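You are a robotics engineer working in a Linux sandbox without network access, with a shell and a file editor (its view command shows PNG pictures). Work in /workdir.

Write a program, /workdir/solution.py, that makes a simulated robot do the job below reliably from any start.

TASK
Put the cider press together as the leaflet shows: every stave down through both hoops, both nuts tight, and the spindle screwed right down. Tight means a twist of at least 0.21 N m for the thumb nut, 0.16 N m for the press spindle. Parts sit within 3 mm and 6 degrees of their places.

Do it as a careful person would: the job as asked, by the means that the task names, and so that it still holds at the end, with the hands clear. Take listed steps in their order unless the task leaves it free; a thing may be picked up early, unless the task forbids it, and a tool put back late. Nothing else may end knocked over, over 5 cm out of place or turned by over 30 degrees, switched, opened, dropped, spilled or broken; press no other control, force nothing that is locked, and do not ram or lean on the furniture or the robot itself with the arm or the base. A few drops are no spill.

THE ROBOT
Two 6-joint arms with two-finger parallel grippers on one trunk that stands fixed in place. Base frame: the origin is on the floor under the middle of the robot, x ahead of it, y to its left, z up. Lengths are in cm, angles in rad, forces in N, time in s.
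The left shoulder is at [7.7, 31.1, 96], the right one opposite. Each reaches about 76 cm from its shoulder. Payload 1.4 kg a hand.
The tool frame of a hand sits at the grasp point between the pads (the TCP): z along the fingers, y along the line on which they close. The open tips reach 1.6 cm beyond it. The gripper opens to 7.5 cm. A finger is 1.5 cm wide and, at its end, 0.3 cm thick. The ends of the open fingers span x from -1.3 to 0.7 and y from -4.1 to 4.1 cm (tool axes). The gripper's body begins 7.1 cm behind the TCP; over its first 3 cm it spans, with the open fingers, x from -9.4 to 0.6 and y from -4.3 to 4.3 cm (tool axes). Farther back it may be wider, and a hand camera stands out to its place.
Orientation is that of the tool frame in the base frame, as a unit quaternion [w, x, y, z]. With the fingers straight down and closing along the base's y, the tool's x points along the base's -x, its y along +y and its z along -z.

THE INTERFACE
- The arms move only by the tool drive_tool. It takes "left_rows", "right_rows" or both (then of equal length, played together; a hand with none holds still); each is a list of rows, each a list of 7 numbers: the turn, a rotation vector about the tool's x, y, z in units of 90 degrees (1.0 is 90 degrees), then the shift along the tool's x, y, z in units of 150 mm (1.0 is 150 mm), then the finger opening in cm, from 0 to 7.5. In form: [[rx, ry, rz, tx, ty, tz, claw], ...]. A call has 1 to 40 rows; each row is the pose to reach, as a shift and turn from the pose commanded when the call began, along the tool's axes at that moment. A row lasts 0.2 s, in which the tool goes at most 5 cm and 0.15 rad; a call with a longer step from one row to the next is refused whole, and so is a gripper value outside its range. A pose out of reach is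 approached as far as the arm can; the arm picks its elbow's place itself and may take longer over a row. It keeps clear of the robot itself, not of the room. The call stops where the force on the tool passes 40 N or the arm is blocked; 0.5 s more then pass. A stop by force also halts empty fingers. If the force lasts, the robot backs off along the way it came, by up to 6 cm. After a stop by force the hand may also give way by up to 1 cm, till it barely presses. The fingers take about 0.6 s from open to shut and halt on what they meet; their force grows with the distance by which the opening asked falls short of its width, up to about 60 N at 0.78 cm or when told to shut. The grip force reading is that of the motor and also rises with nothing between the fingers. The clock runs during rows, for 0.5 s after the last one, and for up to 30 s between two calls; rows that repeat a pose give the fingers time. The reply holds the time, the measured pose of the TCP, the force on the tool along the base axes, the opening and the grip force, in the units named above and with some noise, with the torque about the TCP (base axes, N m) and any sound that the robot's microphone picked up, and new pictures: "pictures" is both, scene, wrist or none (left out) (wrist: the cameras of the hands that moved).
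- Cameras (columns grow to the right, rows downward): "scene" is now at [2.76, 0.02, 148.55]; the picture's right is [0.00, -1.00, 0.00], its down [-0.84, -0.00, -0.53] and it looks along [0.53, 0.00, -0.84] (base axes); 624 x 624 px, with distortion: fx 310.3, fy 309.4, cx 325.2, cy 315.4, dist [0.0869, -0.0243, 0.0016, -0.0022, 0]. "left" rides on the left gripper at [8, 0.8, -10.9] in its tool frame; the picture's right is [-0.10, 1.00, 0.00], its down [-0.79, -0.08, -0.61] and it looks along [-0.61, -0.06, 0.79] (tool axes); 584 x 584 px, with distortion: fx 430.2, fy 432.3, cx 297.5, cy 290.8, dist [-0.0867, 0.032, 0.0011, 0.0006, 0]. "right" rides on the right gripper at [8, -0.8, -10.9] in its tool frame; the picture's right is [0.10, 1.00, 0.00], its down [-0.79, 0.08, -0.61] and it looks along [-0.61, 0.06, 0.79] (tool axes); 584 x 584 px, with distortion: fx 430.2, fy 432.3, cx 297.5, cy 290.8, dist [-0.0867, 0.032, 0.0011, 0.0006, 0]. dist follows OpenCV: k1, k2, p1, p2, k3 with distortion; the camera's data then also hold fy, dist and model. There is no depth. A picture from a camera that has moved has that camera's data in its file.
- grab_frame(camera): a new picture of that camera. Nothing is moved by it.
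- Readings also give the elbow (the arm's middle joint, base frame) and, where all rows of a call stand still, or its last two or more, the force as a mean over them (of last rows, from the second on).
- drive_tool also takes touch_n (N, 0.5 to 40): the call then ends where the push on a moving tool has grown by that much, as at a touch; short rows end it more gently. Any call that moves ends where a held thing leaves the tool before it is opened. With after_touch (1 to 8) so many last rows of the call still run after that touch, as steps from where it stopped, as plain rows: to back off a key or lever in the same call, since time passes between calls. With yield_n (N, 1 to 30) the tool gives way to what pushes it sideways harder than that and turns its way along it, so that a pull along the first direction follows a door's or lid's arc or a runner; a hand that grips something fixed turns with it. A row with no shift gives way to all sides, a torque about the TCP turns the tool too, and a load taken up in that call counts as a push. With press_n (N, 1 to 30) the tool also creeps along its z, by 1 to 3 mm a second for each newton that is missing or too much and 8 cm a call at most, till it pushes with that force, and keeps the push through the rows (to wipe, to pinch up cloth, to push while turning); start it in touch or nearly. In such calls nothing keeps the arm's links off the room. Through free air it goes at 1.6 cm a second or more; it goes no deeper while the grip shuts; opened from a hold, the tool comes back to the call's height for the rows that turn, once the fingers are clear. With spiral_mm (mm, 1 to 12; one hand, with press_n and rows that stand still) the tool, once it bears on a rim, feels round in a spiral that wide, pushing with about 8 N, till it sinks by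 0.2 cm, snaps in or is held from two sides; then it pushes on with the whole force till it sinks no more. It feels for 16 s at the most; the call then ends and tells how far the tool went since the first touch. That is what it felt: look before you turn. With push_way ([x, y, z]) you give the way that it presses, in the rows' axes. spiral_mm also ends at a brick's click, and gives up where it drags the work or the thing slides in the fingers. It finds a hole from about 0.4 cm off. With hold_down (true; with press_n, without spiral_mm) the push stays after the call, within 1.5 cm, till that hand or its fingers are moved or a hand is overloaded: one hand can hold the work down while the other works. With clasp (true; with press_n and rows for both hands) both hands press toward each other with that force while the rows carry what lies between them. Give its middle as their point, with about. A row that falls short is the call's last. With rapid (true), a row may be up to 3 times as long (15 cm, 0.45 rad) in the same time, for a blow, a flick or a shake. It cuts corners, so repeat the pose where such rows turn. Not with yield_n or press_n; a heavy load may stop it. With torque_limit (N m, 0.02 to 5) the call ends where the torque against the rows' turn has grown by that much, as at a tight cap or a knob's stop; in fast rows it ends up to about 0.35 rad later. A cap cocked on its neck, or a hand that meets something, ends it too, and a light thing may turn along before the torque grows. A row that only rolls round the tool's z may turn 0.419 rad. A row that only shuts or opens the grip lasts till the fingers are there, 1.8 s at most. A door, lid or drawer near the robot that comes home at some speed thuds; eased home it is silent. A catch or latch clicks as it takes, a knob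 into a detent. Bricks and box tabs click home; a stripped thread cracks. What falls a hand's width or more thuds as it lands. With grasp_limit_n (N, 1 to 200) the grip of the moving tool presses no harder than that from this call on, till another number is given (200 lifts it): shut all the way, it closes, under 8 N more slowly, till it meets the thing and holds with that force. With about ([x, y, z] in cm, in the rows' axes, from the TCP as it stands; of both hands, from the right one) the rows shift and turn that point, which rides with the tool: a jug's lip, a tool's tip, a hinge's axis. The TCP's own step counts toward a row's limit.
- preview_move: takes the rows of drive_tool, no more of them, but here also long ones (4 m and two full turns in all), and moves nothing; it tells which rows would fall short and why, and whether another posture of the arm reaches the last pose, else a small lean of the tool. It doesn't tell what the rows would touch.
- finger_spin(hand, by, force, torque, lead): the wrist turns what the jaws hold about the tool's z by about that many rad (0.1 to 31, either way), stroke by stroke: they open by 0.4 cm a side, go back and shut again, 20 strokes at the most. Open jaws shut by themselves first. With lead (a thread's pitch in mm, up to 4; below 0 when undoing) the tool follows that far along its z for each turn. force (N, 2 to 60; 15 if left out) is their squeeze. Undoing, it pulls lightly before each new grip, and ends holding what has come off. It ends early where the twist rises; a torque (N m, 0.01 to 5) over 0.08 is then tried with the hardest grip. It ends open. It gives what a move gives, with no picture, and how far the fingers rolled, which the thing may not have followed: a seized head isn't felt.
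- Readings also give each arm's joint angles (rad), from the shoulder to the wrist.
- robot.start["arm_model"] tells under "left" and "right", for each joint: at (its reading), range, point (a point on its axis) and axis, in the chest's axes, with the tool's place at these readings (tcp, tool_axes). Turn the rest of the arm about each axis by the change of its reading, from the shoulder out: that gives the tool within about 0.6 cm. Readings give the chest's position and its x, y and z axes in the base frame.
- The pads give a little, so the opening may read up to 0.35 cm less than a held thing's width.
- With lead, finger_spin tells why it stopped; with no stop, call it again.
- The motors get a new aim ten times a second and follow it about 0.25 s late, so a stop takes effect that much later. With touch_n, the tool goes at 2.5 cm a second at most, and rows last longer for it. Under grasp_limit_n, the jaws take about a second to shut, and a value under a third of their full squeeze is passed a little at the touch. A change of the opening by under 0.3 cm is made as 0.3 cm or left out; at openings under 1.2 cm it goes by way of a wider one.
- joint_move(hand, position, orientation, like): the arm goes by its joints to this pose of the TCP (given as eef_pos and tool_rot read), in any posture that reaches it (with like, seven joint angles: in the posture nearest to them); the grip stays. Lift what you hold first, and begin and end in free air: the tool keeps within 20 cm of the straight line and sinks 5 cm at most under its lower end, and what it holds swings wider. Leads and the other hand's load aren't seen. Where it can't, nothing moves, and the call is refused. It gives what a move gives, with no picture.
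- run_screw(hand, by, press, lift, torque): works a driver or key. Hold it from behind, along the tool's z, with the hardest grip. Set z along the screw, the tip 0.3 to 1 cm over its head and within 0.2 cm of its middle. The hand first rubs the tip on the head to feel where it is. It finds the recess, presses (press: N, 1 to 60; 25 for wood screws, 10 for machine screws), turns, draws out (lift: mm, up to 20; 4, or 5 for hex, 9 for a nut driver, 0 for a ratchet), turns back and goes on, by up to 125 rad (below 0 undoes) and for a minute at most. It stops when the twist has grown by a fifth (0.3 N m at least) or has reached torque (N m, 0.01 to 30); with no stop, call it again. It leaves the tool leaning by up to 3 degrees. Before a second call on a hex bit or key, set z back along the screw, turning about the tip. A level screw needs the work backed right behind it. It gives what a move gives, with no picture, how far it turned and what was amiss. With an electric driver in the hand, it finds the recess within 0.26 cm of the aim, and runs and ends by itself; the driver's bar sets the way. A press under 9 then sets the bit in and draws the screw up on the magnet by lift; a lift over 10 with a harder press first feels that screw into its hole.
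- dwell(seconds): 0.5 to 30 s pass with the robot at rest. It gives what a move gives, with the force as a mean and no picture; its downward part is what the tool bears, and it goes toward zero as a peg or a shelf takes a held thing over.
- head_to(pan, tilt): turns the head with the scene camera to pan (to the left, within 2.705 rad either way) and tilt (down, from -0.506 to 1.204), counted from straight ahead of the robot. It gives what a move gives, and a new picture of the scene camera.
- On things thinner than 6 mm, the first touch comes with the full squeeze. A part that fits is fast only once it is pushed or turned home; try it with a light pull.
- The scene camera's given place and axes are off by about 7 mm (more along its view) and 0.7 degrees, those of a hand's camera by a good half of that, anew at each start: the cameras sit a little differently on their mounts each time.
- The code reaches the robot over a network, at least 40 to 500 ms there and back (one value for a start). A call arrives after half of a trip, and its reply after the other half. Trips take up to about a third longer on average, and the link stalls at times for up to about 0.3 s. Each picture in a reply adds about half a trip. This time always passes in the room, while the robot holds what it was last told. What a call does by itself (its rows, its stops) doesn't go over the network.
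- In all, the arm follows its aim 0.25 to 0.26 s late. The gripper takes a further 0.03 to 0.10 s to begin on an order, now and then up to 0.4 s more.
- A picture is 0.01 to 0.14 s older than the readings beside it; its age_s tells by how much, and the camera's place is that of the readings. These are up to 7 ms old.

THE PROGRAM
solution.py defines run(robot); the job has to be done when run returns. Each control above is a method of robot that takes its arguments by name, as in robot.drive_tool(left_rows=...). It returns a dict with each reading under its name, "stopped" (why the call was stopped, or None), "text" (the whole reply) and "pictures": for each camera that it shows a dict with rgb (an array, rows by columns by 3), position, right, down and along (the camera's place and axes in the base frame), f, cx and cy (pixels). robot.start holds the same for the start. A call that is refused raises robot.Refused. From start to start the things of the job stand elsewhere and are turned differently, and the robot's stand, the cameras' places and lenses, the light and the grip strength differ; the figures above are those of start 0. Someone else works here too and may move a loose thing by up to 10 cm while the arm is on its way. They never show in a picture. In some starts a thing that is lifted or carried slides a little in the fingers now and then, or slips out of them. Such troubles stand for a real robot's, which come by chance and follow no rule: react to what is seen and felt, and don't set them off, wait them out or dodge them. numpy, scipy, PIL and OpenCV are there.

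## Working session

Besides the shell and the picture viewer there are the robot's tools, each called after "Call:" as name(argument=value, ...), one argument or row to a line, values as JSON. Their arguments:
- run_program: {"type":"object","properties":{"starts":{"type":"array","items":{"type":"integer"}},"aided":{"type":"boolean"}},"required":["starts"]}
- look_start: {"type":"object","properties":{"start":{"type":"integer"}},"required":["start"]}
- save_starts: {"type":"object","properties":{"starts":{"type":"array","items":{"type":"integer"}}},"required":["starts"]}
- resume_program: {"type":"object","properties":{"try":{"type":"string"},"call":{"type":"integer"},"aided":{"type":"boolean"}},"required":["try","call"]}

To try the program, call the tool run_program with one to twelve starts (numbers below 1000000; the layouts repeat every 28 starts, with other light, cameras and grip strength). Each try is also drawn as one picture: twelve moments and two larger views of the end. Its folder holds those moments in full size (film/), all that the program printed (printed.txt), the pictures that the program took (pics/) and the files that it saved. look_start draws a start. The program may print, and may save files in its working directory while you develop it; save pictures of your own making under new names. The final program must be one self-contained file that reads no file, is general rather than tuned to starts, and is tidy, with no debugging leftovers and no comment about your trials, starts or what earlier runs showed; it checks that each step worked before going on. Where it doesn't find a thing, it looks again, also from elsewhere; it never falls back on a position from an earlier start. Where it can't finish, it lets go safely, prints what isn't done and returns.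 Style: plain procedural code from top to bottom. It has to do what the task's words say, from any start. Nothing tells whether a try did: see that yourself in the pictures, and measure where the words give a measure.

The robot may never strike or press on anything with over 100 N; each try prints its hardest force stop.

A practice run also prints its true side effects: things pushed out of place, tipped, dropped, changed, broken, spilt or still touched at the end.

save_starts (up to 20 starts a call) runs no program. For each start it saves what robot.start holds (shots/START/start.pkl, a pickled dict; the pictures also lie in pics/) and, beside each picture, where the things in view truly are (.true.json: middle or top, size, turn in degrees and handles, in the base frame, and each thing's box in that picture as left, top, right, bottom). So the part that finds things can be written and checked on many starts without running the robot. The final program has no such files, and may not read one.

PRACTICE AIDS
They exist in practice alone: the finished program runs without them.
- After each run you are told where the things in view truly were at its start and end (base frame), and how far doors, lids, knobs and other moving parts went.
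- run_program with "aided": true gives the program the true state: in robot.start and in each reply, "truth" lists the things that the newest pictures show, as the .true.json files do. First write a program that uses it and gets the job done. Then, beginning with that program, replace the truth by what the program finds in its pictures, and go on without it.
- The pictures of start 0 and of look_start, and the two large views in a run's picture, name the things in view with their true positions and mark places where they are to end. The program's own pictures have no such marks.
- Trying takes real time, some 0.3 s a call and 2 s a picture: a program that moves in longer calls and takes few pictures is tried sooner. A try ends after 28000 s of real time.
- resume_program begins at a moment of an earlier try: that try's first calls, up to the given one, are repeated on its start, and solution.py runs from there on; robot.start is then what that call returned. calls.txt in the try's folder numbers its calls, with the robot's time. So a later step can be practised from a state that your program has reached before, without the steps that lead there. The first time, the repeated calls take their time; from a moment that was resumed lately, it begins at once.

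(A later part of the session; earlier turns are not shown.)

View /workdir/v/m0.png

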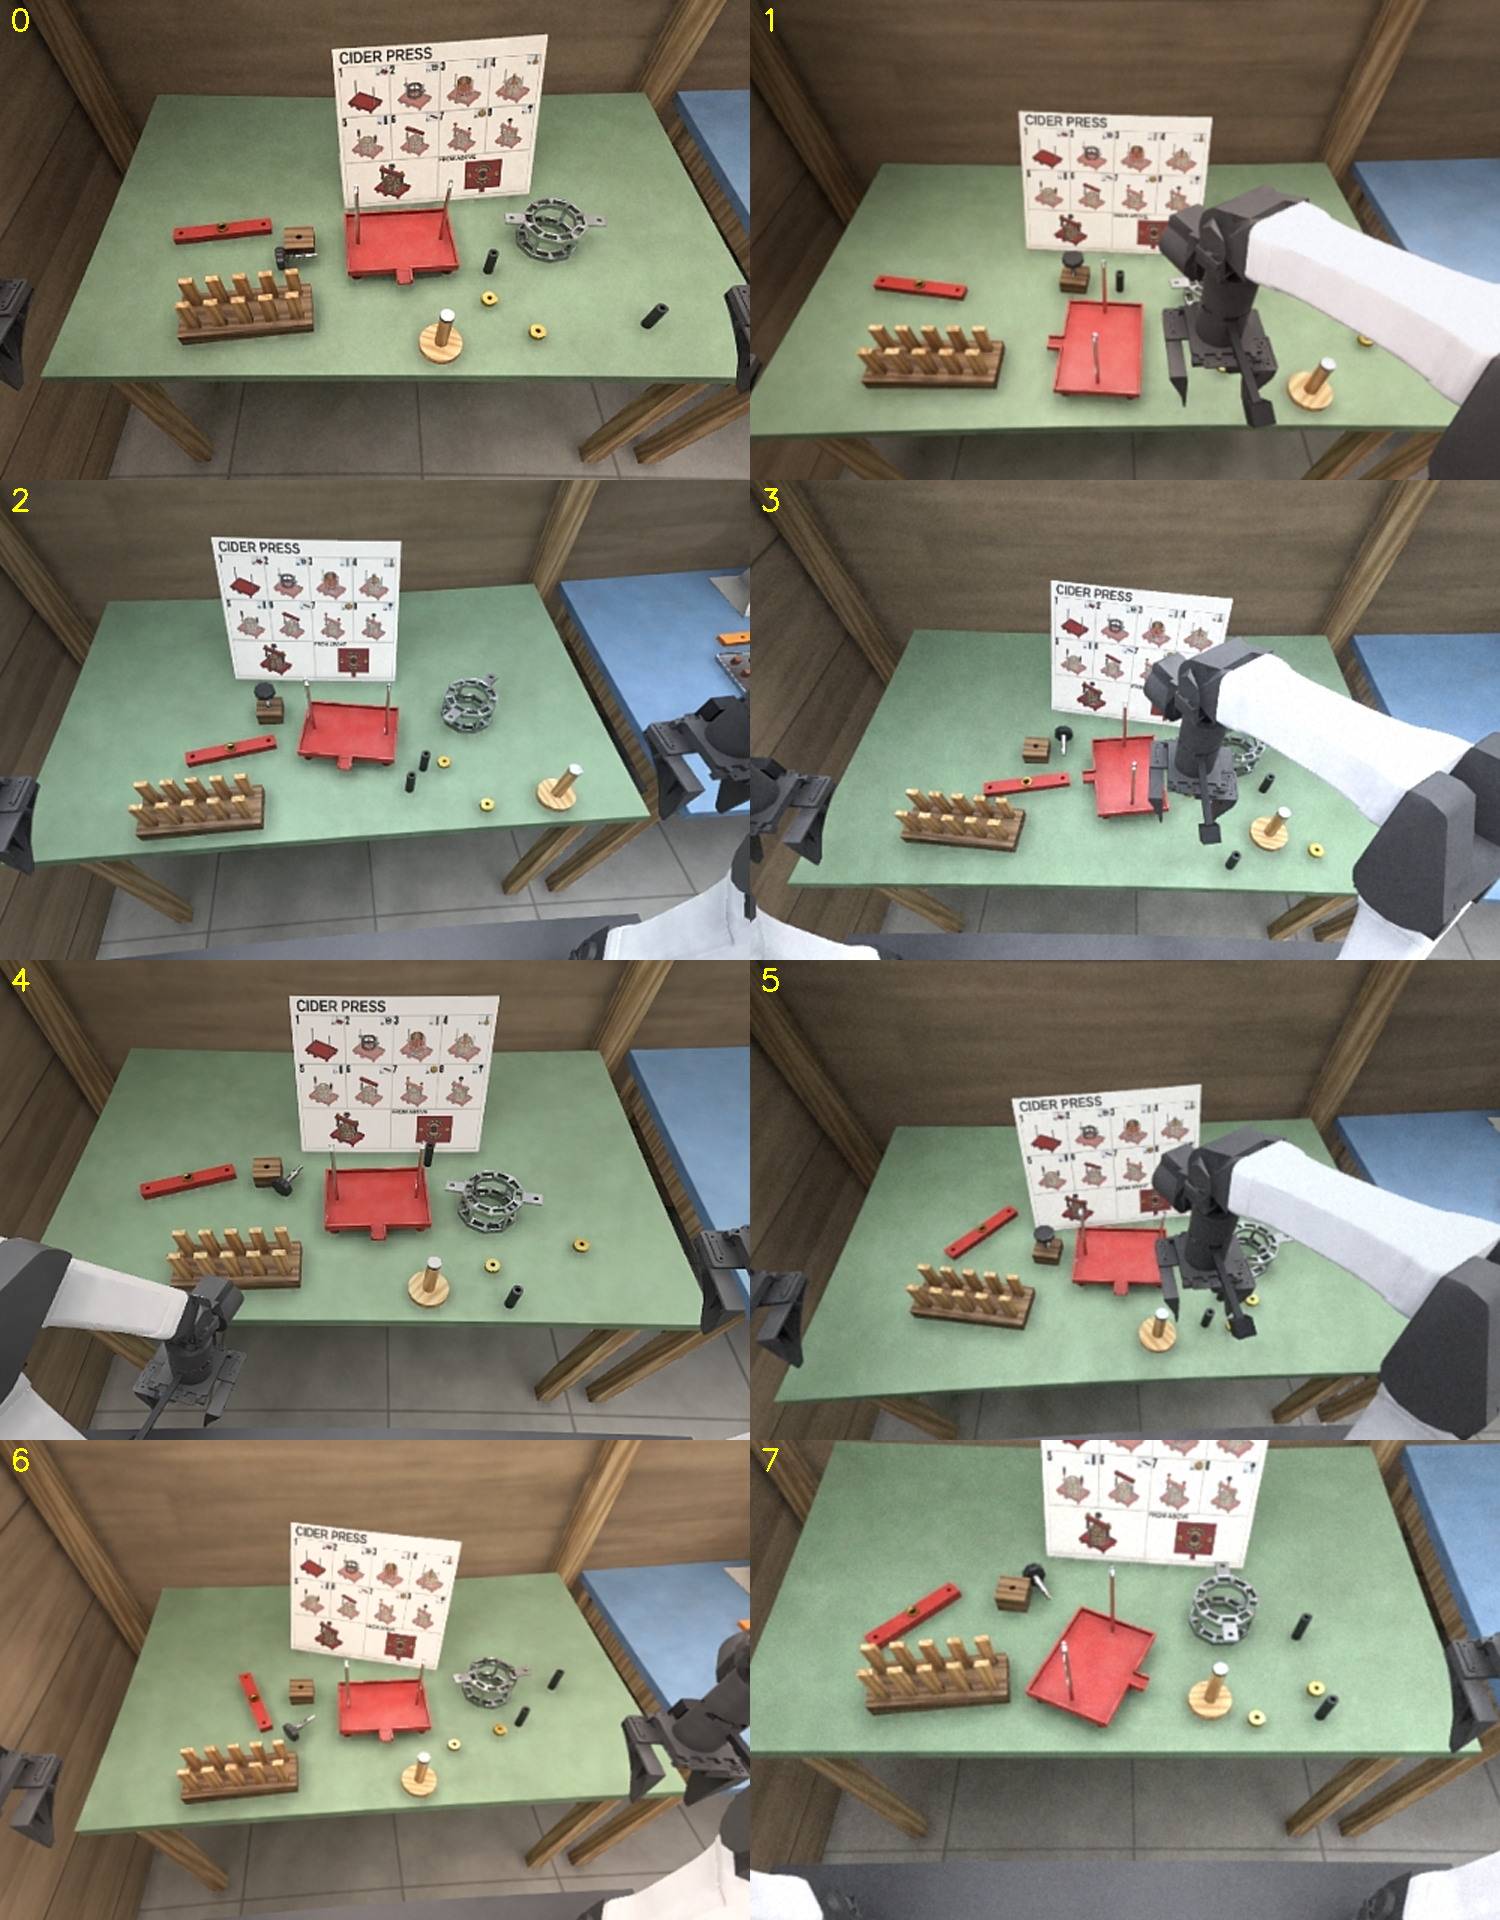

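View /workdir/v/m1.png

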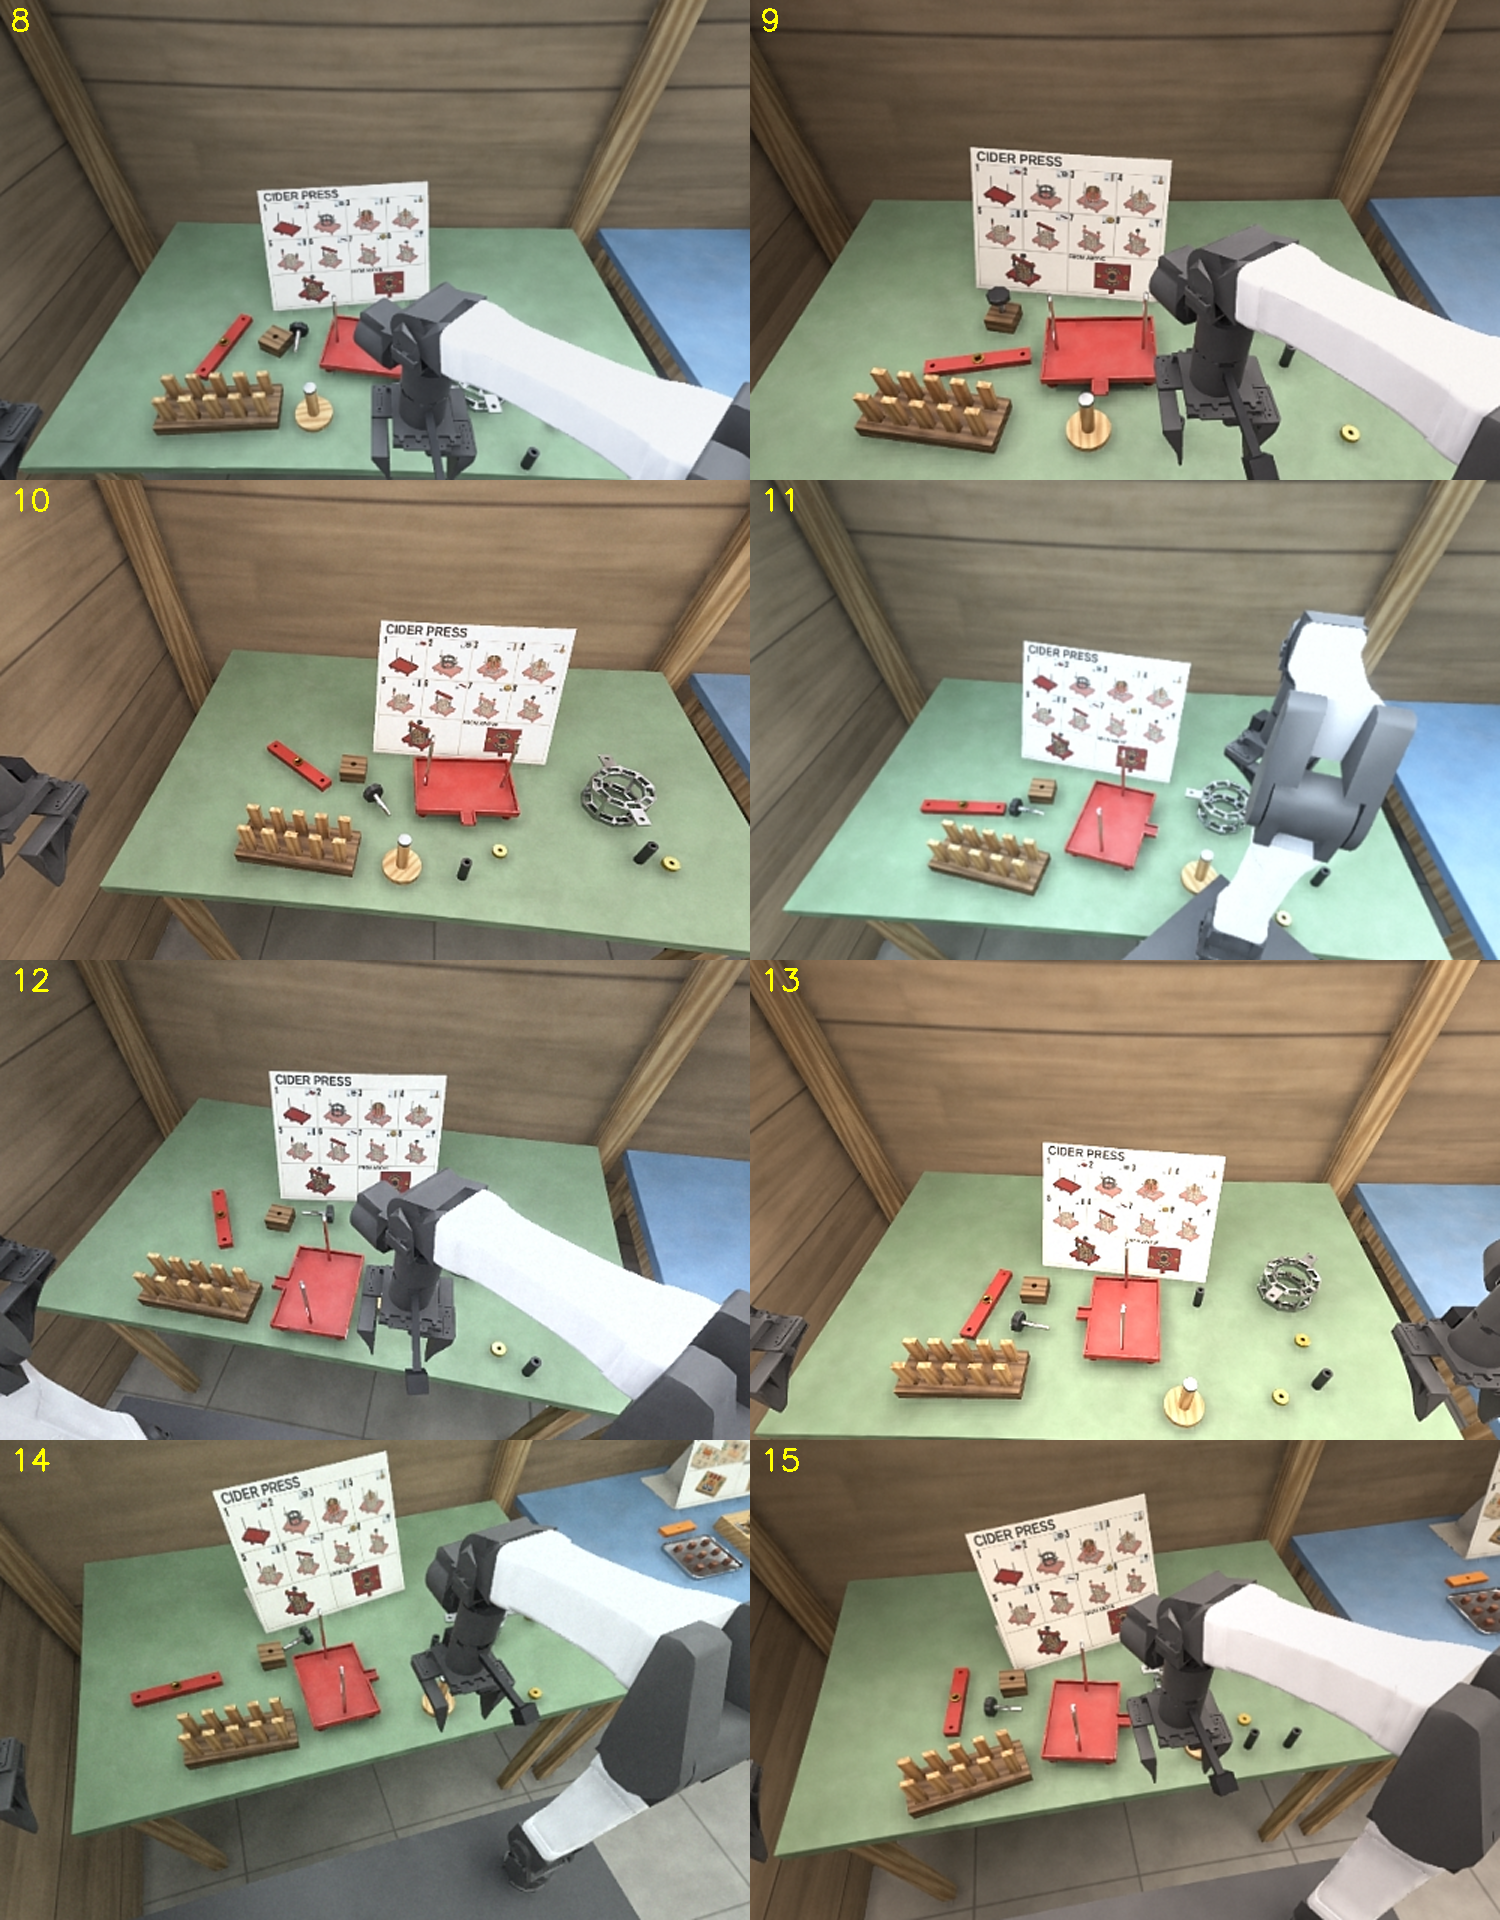

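View /workdir/v/m2.png

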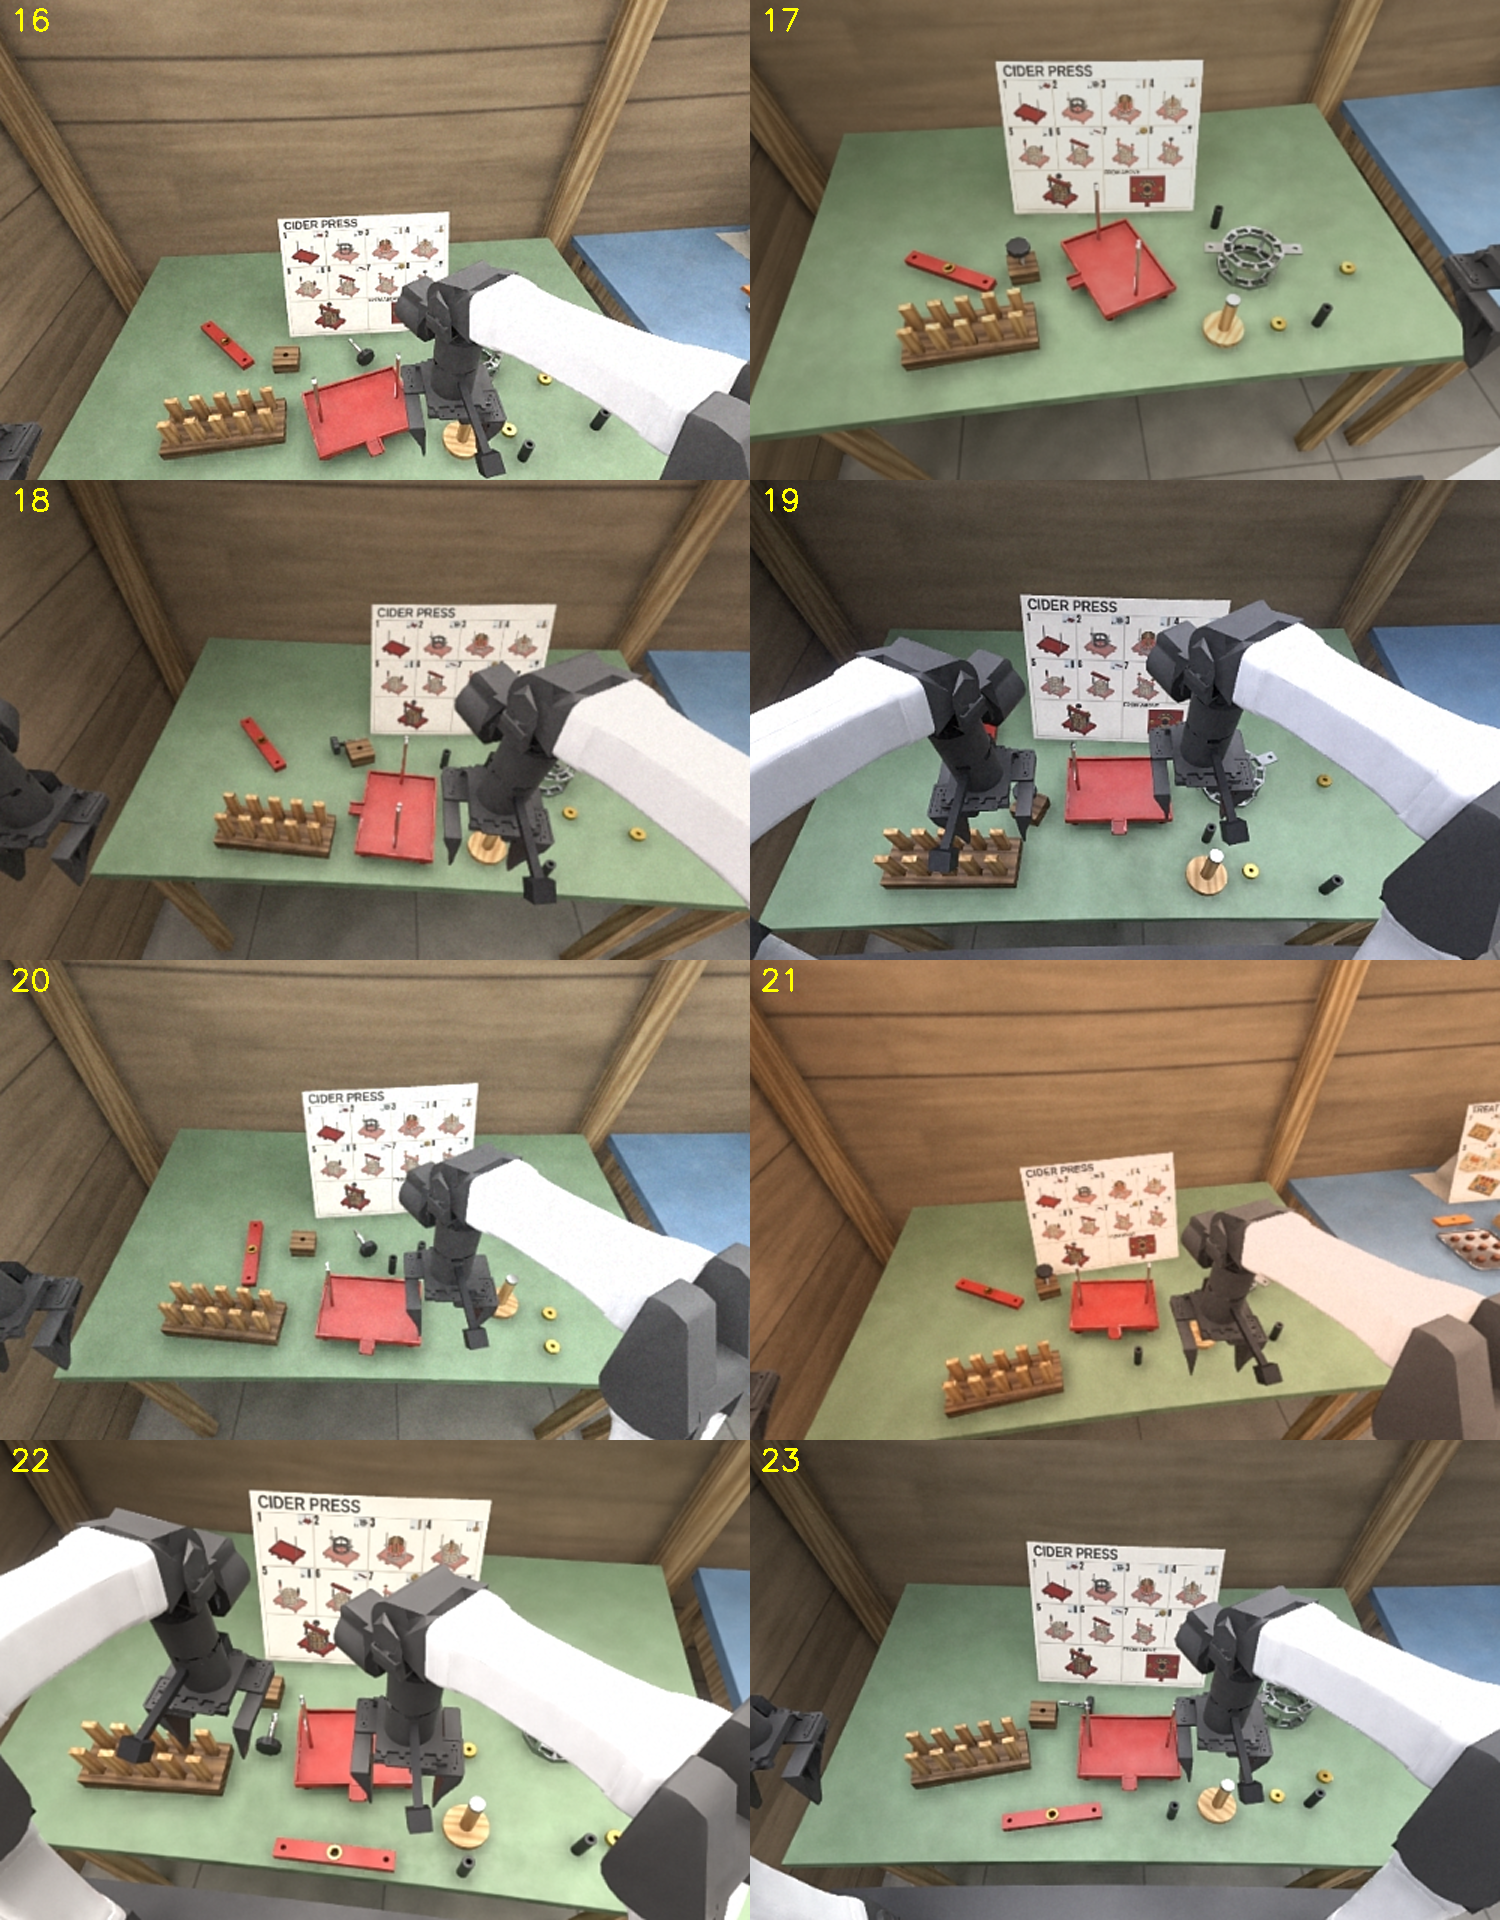

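View /workdir/v/m3.png

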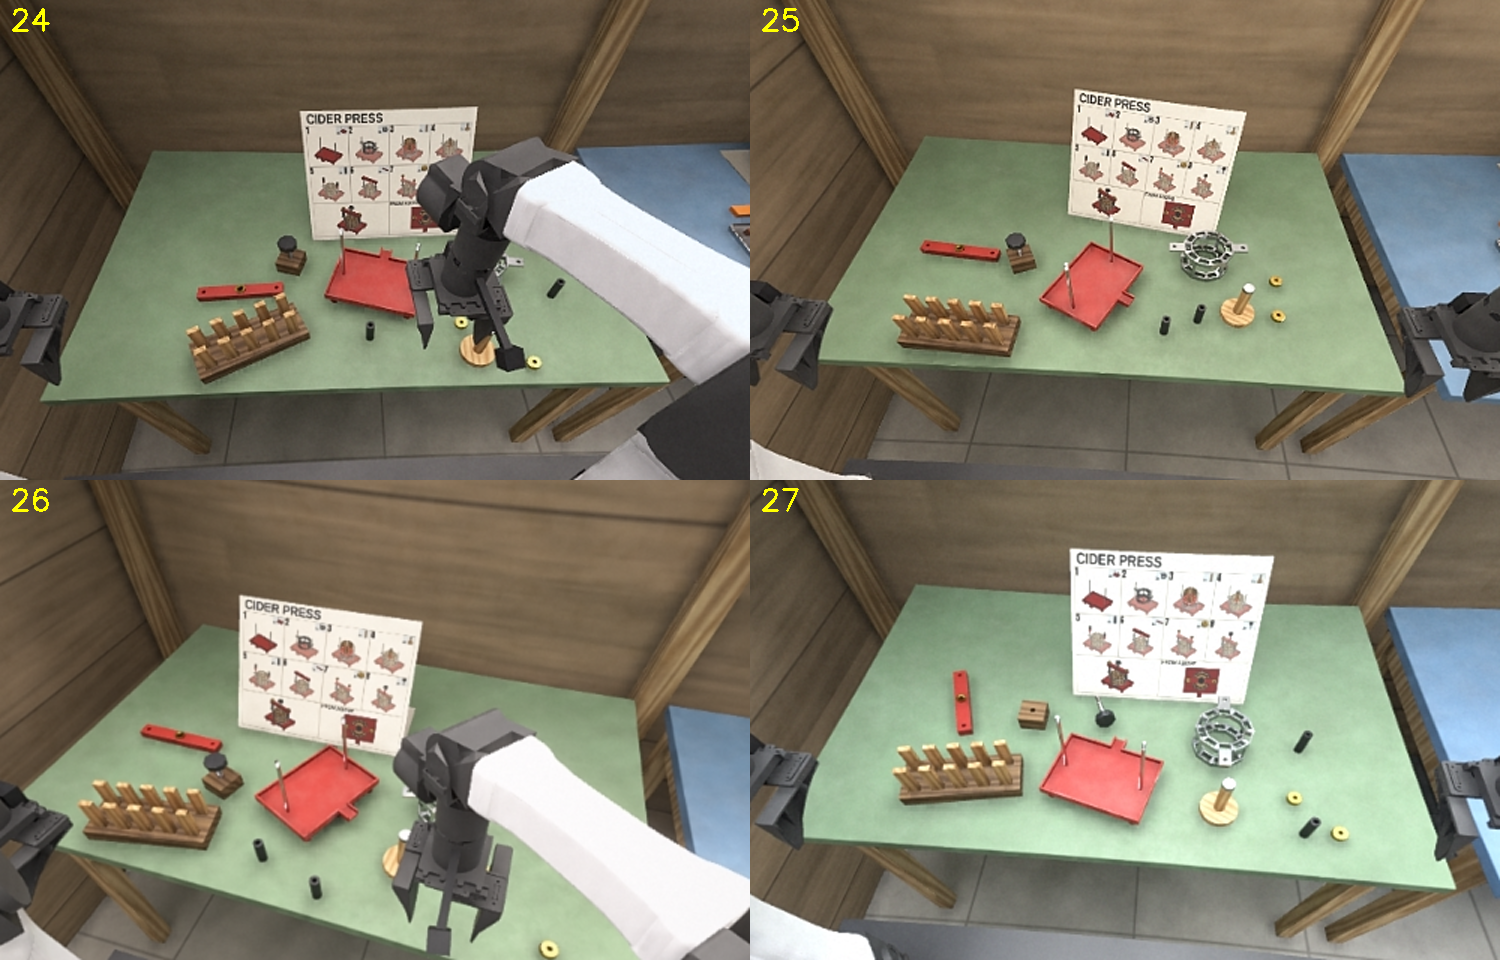

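```bash
cd /workdir; mkdir -p src; cat > src/base.py <<'E'
import numpy as np, cv2, time, pickle, os, sys
from scipy.spatial.transform import Rotation as Rot
np.set_printoptions(precision=2, suppress=True, linewidth=170)

def rv(v): return cv2.Rodrigues(np.asarray(v, float))[0]
def logr(R): return Rot.from_matrix(R).as_rotvec()
def pose(R, p):
    T = np.eye(4); T[:3, :3] = R; T[:3, 3] = p; return T
def inv(T): return pose(T[:3, :3].T, -T[:3, :3].T @ T[:3, 3])
def quat_R(q): return Rot.from_quat([q[1], q[2], q[3], q[0]]).as_matrix()
def R_quat(R):
    x, y, z, w = Rot.from_matrix(R).as_quat(); return [w, x, y, z]
DOWN = np.diag([-1., 1, -1])
def tool_R(az, tilt=0., roll=0.):
    return rv([0, 0, az]) @ rv([0, -tilt, 0]) @ DOWN @ rv([0, 0, roll])
def read_pose(r, h): return pose(quat_R(r[h + '_tool_rot']), r[h + '_eef_pos'])
BASE = {'left': np.array([6., 30]), 'right': np.array([6., -30])}
def azim(h, p): return np.arctan2(p[1] - BASE[h][1], p[0] - BASE[h][0])
S = {}
LOG = []
def begin(robot):
    S['robot'] = robot; S['last'] = robot.start
    for h in ('left', 'right'):
        S[h] = read_pose(robot.start, h); S[h + 'g'] = robot.start[h + '_gripper_width']
def note(tag, r):
    S['last'] = r
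    LOG.append(dict(tag=tag, r=r, cmd={h: S[h].copy() for h in ('left', 'right')}))
    return r
def move(h, T, grip=None, step=3., turn=.12, hold=0, **kw):
    C = S[h]; D = inv(C) @ T; w = logr(D[:3, :3]); t = D[:3, 3]
    n = max(1, int(np.ceil(max(np.linalg.norm(t) / step, np.linalg.norm(w) / turn))))
    n = min(n, 40 - hold)
    g = S[h + 'g'] if grip is None else grip
    rows = [[*map(float, w * min(1, k / n) / (np.pi / 2)), *map(float, t * min(1, k / n) / 15), float(g)] for k in range(1, n + 1 + hold)]
    r = S['robot'].drive_tool(**{h + '_rows': rows}, **kw)
    S[h + 'g'] = g
    S[h] = read_pose(r, h) if r['stopped'] else T.copy()
    return note('move ' + h, r)
def err(h, T=None):
    T = S[h] if T is None else T
    M = read_pose(S['last'], h)
    return M[:3, 3] - T[:3, 3], np.degrees(logr(M[:3, :3] @ T[:3, :3].T))
def look_at(h, p, dist, az=None, tilt=0., roll=0.):
    az = azim(h, p) if az is None else az
    R = tool_R(az, tilt, roll); s = 1 if h == 'left' else -1
    along = R @ np.array([-.61, -.06 * s, .79])
    return pose(R, np.asarray(p) - dist * along - R @ np.array([8, .8 * s, -10.9]))
def dump():
    pickle.dump(LOG, open('log.pkl', 'wb'))
E
cat > src/e1.py <<'E'
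def run(robot):
    begin(robot)
    print(os.getcwd(), os.listdir('.'), sys.version, os.cpu_count())
    t0=time.time()
    r=move('right', pose(tool_R(0), [35,-35,104])); print(r['text']); print([k for k in r]); print(err('right'))
    for h,p,d,tilt in [('right',[88,-20,95],33,.8),('right',[88,-5,95],33,.8),('right',[86,-12,85],33,.6),
        ('right',[66,-6,82],30,.3),('right',[70,-37,78],25,.3),('right',[70,-37,78],20,.3),('right',[52,-30,76],25,0),('right',[44,-13,80],27,0),('right',[40,-45,76],35,0),
        ('left',[51,23,80],27,0),('left',[70,15,76],27,.3),('left',[72,31,76],22,.3)]:
        T=look_at(h,p,d,tilt=tilt)
        print(h,T[:3,3])
        r=move(h,T,pictures='wrist',hold=2)
        print(r['stopped'],err(h),r[h+'_wrist_force'],r['time_s'],time.time()-t0)
        if 'truth' in r: print(r['truth'])
    print(r['text'])
    print(robot.preview_move(left_rows=[[0,0,0,-3,0,0,7.5]]))
    dump()
E
cat src/base.py src/e1.py > solution.py
```

```text
(no output)
```

Call:
run_program(
  starts=[0],
  aided=true,
)

```text
start 0: the program ran to its end; ended at 30 s after 14 calls; force stops 0; side effects: none; picture: runs/004_start0/film.png
truly, at the start (base frame, cm): press pan middle [66.3, -6.1, 83.0], turned -86.0 degrees; hoop frame middle [70.4, -37.1, 77.1], turned 87.0 degrees; stave middle [47.2, 31.9, 79.1], turned -83.0 degrees; stave middle [47.7, 27.3, 79.1], turned -83.0 degrees; stave middle [48.3, 22.7, 79.1], turned -83.0 degrees; stave middle [48.8, 18.2, 79.1], turned -83.0 degrees; stave middle [49.3, 13.6, 79.1], turned -83.0 degrees; stave middle [52.3, 32.5, 79.1], turned -83.0 degrees; stave middle [52.9, 27.9, 79.1], turned -83.0 degrees; stave middle [53.4, 23.4, 79.1], turned -83.0 degrees; stave middle [54.0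, 18.8, 79.1], turned -83.0 degrees; stave middle [54.5, 14.2, 79.1], turned -83.0 degrees; wooden plunger middle [44.4, -12.8, 79.2], turned -105.0 degrees; crossbeam middle [72.3, 31.3, 75.1], turned -80.0 degrees; spacer sleeve middle [62.3, -24.0, 76.8], turned -54.0 degrees; spacer sleeve middle [49.2, -51.3, 76.8], turned 119.0 degrees
truly, at the end (base frame, cm): press pan middle [66.3, -6.1, 83.0], turned -86.0 degrees; hoop frame middle [70.4, -37.1, 77.1], turned 87.0 degrees; stave middle [47.7, 27.3, 79.1], turned -83.0 degrees; stave middle [48.3, 22.7, 79.1], turned -83.0 degrees; stave middle [48.8, 18.2, 79.1], turned -83.0 degrees; stave middle [49.3, 13.6, 79.1], turned -83.0 degrees; stave middle [52.3, 32.5, 79.1], turned -83.0 degrees; stave middle [52.9, 27.9, 79.1], turned -83.0 degrees; stave middle [53.4, 23.4, 79.1], turned -83.0 degrees; stave middle [54.0, 18.8, 79.1], turned -83.0 degrees; stave middle [54.5, 14.2, 79.1], turned -83.0 degrees; wooden plunger middle [44.4, -12.8, 79.2], turned -105.0 degrees; crossbeam middle [72.3, 31.3, 75.1], turned -80.0 degrees; spacer sleeve middle [62.3, -24.0, 76.8], turned -54.0 degrees; spacer sleeve middle [49.2, -51.3, 76.8], turned 119.0 degrees; thumb nut middle [54.3, -23.0, 74.8], turned 173.0 degrees
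t: [0.003, 1.007]
{'stopped': None, 'text': "left hand would fall short: row 1 (row 1: the arm can't take that pose from this posture; short by 45.0 cm and 0.0 rad; no clear posture reaches the last pose from here)", 'left hand would fall short': "row 1 (row 1: the arm can't take that pose from this posture; short by 45.0 cm and 0.0 rad; no clear posture reaches the last pose from here)", 'truth': [{'name': 'press pan', 'centre': [66.3, -6.1, 83.0], 'size': [22.0, 18.8, 18.0], 'yaw': -86.0, 'tilt': 0, 'foot_top_z': [74.0, 92.0]}, {'name': 'hoop frame', 'centre': [70.4, -37.1, 77.1], 'size': [19.6, 12.6, 6.2], 'yaw': 87.0, 'tilt': 0, 'foot_top_z': [74.0, 80.2]}, {'name': 'stave', 'centre': [47.2, 31.9, 79.1], 'size': [2.3, 1.2, 9.0], 'yaw': -83.0, 'tilt': 0, 'foot_top_z': [74.6, 83.6]}, {'name': 'stave', 'centre': [47.7, 27.3, 79.1], 'size': [2.3, 1.2, 9.0], 'yaw': -83.0, 'tilt': 0, 'foot_top_z': [74.6, 83.6]}, {'name': 'stave', 'centre': [48.3, 22.7, 79.1], 'size': [2.3, 1.2, 9.0], 'yaw': -83.0, 'tilt': 0, 'foot_top_z': [74.6, 83.6]}, {'name': 'stave', 'centre': [48.8, 18.2, 79.1], 'size': [2.3, 1.2, 9.0], 'yaw': -83.0, 'tilt': 0, 'foot_top_z': [74.6, 83.6]}, {'name': 'stave', 'centre': [49.3, 13.6, 79.1], 'size': [2.3, 1.2, 9.0], 'yaw': -83.0, 'tilt': 0, 'foot_top_z': [74.6, 83.6]}, {'name': 'stave', 'centre': [52.3, 32.5, 79.1], 'size': [2.3, 1.2, 9.0], 'yaw': -83.0, 'tilt': 0, 'foot_top_z': [74.6, 83.6]}, {'name': 'stave', 'centre': [52.9, 27.9, 79.1], 'size': [2.3, 1.2, 9.0], 'yaw': -83.0, 'tilt': 0, 'foot_top_z': [74.6, 83.6]}, {'name': 'stave', 'centre': [53.4, 23.4, 79.1], 'size': [2.3, 1.2, 9.0], 'yaw': -83.0, 'tilt': 0, 'foot_top_z': [74.6, 83.6]}, {'name': 'stave', 'centre': [54.0, 18.8, 79.1], 'size': [2.3, 1.2, 9.0], 'yaw': -83.0, 'tilt': 0, 'foot_top_z': [74.6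, 83.6]}, {'name': 'stave', 'centre': [54.5, 14.2, 79.1], 'size': [2.3, 1.2, 9.0], 'yaw': -83.0, 'tilt': 0, 'foot_top_z': [74.6, 83.6]}, {'name': 'wooden plunger', 'centre': [44.4, -12.8, 79.2], 'size': [7.8, 7.8, 10.5], 'yaw': -105.0, 'tilt': 0, 'foot_top_z': [74.0, 84.5]}, {'name': 'crossbeam', 'centre': [72.3, 31.3, 75.1], 'size': [20.0, 3.2, 2.3], 'yaw': -80.0, 'tilt': 0, 'foot_top_z': [74.0, 76.3]}, {'name': 'spacer sleeve', 'centre': [62.3, -24.0, 76.8], 'size': [2.0, 1.9, 5.6], 'yaw': -54.0, 'tilt': 0, 'foot_top_z': [74.0, 79.6]}, {'name': 'spacer sleeve', 'centre': [49.2, -51.3, 76.8], 'size': [2.0, 1.9, 5.6], 'yaw': 119.0, 'tilt': 0, 'foot_top_z': [74.0, 79.6]}], 'pictures': {}}
```

```bash
cd /workdir; ls -R runs/004_start0 | head -70; cut -c1-400 runs/004_start0/printed.txt | grep -v "^\[{" | head -90; cat runs/004_start0/calls.txt | cut -c1-200
```

```text
runs/004_start0:
calls.txt
film
film.png
log.pkl
pics
printed.txt
solution.py

runs/004_start0/film:
00_0s.png
01_6s.png
02_6s.png
03_11s.png
04_11s.png
05_18s.png
06_18s.png
07_23s.png
08_23s.png
09_29s.png
10_29s.png
11_30s.png

runs/004_start0/pics:
000_left.json
000_left.png
000_right.json
000_right.png
000_scene.json
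000_scene.png
002_right.json
002_right.png
004_right.json
004_right.png
005_right.json
005_right.png
006_right.json
006_right.png
008_right.json
008_right.png
009_right.json
009_right.png
010_right.json
010_right.png
012_right.json
012_right.png
013_right.json
013_right.png
015_left.json
015_left.png
016_left.json
016_left.png
018_left.json
018_left.png
/workdir/runs/004_start0 ['.link', 'solution.py', 'printed.txt', 'pics'] 3.13.15 (main, Aug  5 2026, 12:25:43) [GCC 15.3.0] 2
time_s: 1.8
left_eef_pos: [25.86, 46.34, 97.95]
left_tool_rot: [-0.002, -0.001, 1.0, 0.002]
left_wrist_force: [-0.9, -1.2, -0.5]
left_ft_torque: [-0.03, 0.0, -0.01]
left_gripper_width: 7.5
left_grip_force: 0.1
left_joint angles: [-0.59, 0.079, 0.0, 1.747, 1.318, 1.576, -0.586]
left_elbow: [9.4, 32.31, 122.3]
right_eef_pos: [33.87, -36.03, 102.85]
right_tool_rot: [0.002, -0.001, 1.0, -0.001]
right_wrist_force: [-2.1, 0.6, -1.6]
right_ft_torque: [0.03, 0.0, 0.03]
right_gripper_width: 7.5
right_grip_force: 0.2
right_joint angles: [-0.185, 0.232, 0.0, 1.372, 1.534, 1.573, -0.187]
right_elbow: [13.89, -31.49, 121.71]
right hand out of reach, approached as far as the arm can: row 6 (row 6: joint 4 at its end (1 is at the shoulder); short by 1.8 cm and 0.0 rad)
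right joints allow a turn about the tool's z of: [2.269, -1.92]
chest position: [0.0, -0.0, 96.0]
chest axes: [[1.0, 0.0, 0.0], [0.0, 1.0, 0.0], [0.0, 0.0, 1.0]]
head pan, tilt: [0.003, 1.007]
['stopped', 'text', 'time_s', 'left_eef_pos', 'left_tool_rot', 'left_wrist_force', 'left_ft_torque', 'left_gripper_width', 'left_grip_force', 'left_joint angles', 'left_elbow', 'right_eef_pos', 'right_tool_rot', 'right_wrist_force', 'right_ft_torque', 'right_gripper_width', 'right_grip_force', 'right_joint angles', 'right_elbow', 'right hand out of reach, approached as far as the arm can', "right 
(array([-1.13, -1.03, -1.15]), array([-0.11, -0.23,  0.11]))
right [ 68.95 -23.51  96.87]
None (array([-0.99, -0.83, -0.94]), array([-0.38, -0.07, -0.14])) [-1.6, -0.4, -0.8] 5.5 4.188741683959961
right [ 69.85 -11.77  96.87]
None (array([-1.36, -4.77, -0.77]), array([-0.33, -0.58, -3.29])) [-2.5, 0.5, -0.4] 6.9 5.858246803283691
right [ 68.14 -17.23  90.67]
None (array([-1.51, -5.  , -0.69]), array([-0.13, -0.66, -3.5 ])) [-2.8, -0.7, -0.1] 8.6 7.721499681472778
right [ 53.72 -11.99  91.18]
None (array([-1.12, -4.06, -0.89]), array([-0.15, -0.45, -3.32])) [-2.8, -1.1, -0.8] 11.0 9.966115951538086
right [ 60.44 -36.66  84.31]
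None (array([-2.63, -4.44, -0.79]), array([-0.34, -0.81, -3.32])) [-3.3, 0.1, -1.0] 14.0 12.515774726867676
right [ 64.53 -36.8   81.44]
None (array([-3.91, -4.59, -0.03]), array([-0.25, -0.68, -3.07])) [-4.5, 1.1, 0.4] 15.2 13.965888738632202
right [ 44.75 -30.7   84.85]
None (array([-3.42, -3.42, -0.46]), array([-0.23, -0.8 , -3.32])) [1.7, -0.3, 0.8] 17.7 16.32168173789978
right [ 36.6  -17.21  90.43]
None (array([-2.64, -2.97, -0.7 ]), array([ 0.01, -0.58, -3.37])) [1.0, 0.1, -1.9] 20.1 18.672938585281372
right [ 27.26 -40.8   92.75]
None (array([-3.96, -2.59, -0.54]), array([-0.43, -0.38, -3.27])) [-1.0, -0.1, -1.5] 23.1 21.515493869781494
left [42.76 25.11 90.43]
None (array([-0.13,  0.11,  0.01]), array([-0.26, -0.44, -0.22])) [-3.3, 0.0, 0.6] 26.2 24.486421585083008
left [59.31 18.35 83.46]
None (array([0.14, 0.06, 0.29]), array([ 0.02, -0.07, -0.05])) [-2.9, 1.1, -0.2] 28.8 27.303727626800537
left [64.9  31.41 80.59]
None (array([-4.08, -9.52,  2.35]), array([  0.06,  -0.35, -10.49])) [-1.4, 0.5, 0.4] 29.9 29.089606523513794
time_s: 29.9
left_eef_pos: [60.82, 21.89, 82.94]
left_tool_rot: [0.152, 0.083, 0.985, -0.012]
left_wrist_force: [-1.4, 0.5, 0.4]
left_ft_torque: [-0.02, 0.0, 0.05]
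left_gripper_width: 7.5
left_grip_force: 0.1
left_joint angles: [0.147, 1.314, 0.0, 0.318, 1.203, 1.566, -0.021]
left_elbow: [33.19, 26.0, 102.72]
left hand out of reach, approached as far as the arm can: row 2 (row 2: the arm can't take that pose from this posture; short by 2.0 cm and 0.035 rad)
right_eef_pos: [23.31, -43.39, 92.21]
right_tool_rot: [0.004, 0.234, 0.972, -0.002]
right_wrist_force: [-0.3, -0.5, 0.2]
right_ft_torque: [-0.04, 0.02, 0.01]
right_gripper_width: 7.5
right_grip_force: 0.2
right_joint angles: [-0.628, -0.019, 0.0, 2.075, 1.077, 1.573, -0.154]
right_elbow: [7.19, -30.9, 122.4]
left joints allow a turn about the tool's z of: [2.094, -2.094]
chest position: [0.0, -0.0, 96.0]
chest axes: [[1.0, 0.0, 0.0], [0.0, 1.0, 0.0], [0.0, 0.0, 1.0]]
head pan, tilt: [0.003, 1.007]
{'stopped': None, 'text': "left hand would fall short: row 1 (row 1: the arm can't take that pose from this posture; short by 45.0 cm and 0.0 rad; no clear posture reaches the last pose from here)", 'left hand would fall short': "row 1 (row 1: the arm can't take that pose from this posture; short by 45.0 cm and 0.0 rad; no clear posture reaches the last pose from here)", 'truth': [{'name': 'press 
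1 1.8 s drive_tool
2 5.5 s drive_tool
3 6.9 s drive_tool
4 8.6 s drive_tool
5 11.0 s drive_tool
6 14.0 s drive_tool
7 15.2 s drive_tool
8 17.7 s drive_tool
9 20.1 s drive_tool
10 23.1 s drive_tool
11 26.2 s drive_tool
12 28.8 s drive_tool
13 29.9 s drive_tool
14 30.2 s preview_move
```

```bash
cd /workdir; cat > mont.py <<'E'
import sys, numpy as np, cv2
# usage: mont.py out ncol scale files...
out=sys.argv[1]; nc=int(sys.argv[2]); sc=float(sys.argv[3]); tiles=[]
for f in sys.argv[4:]:
    im=cv2.imread(f)
    if ('left' in f or 'right' in f) and '/pics/' in f: im=im[::-1,::-1]
    im=cv2.resize(im,(int(584*sc),int(584*sc)),interpolation=cv2.INTER_CUBIC if sc>1 else cv2.INTER_AREA)
    cv2.putText(im,f.split('/')[-1][:-4],(5,20),0,.6,(0,255,255),2); tiles.append(im)
while len(tiles)%nc: tiles.append(tiles[0]*0)
cv2.imwrite(out,np.vstack([np.hstack(tiles[k:k+nc]) for k in range(0,len(tiles),nc)]))
E
P=runs/004_start0/pics; python3 mont.py v/a.png 2 1.6 $P/002_right.png $P/004_right.png; python3 mont.py v/b.png 3 1 $P/005_right.png $P/006_right.png $P/008_right.png $P/009_right.png $P/010_right.png $P/012_right.png $P/015_left.png $P/016_left.png $P/018_left.png
```

```text
(no output)
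```

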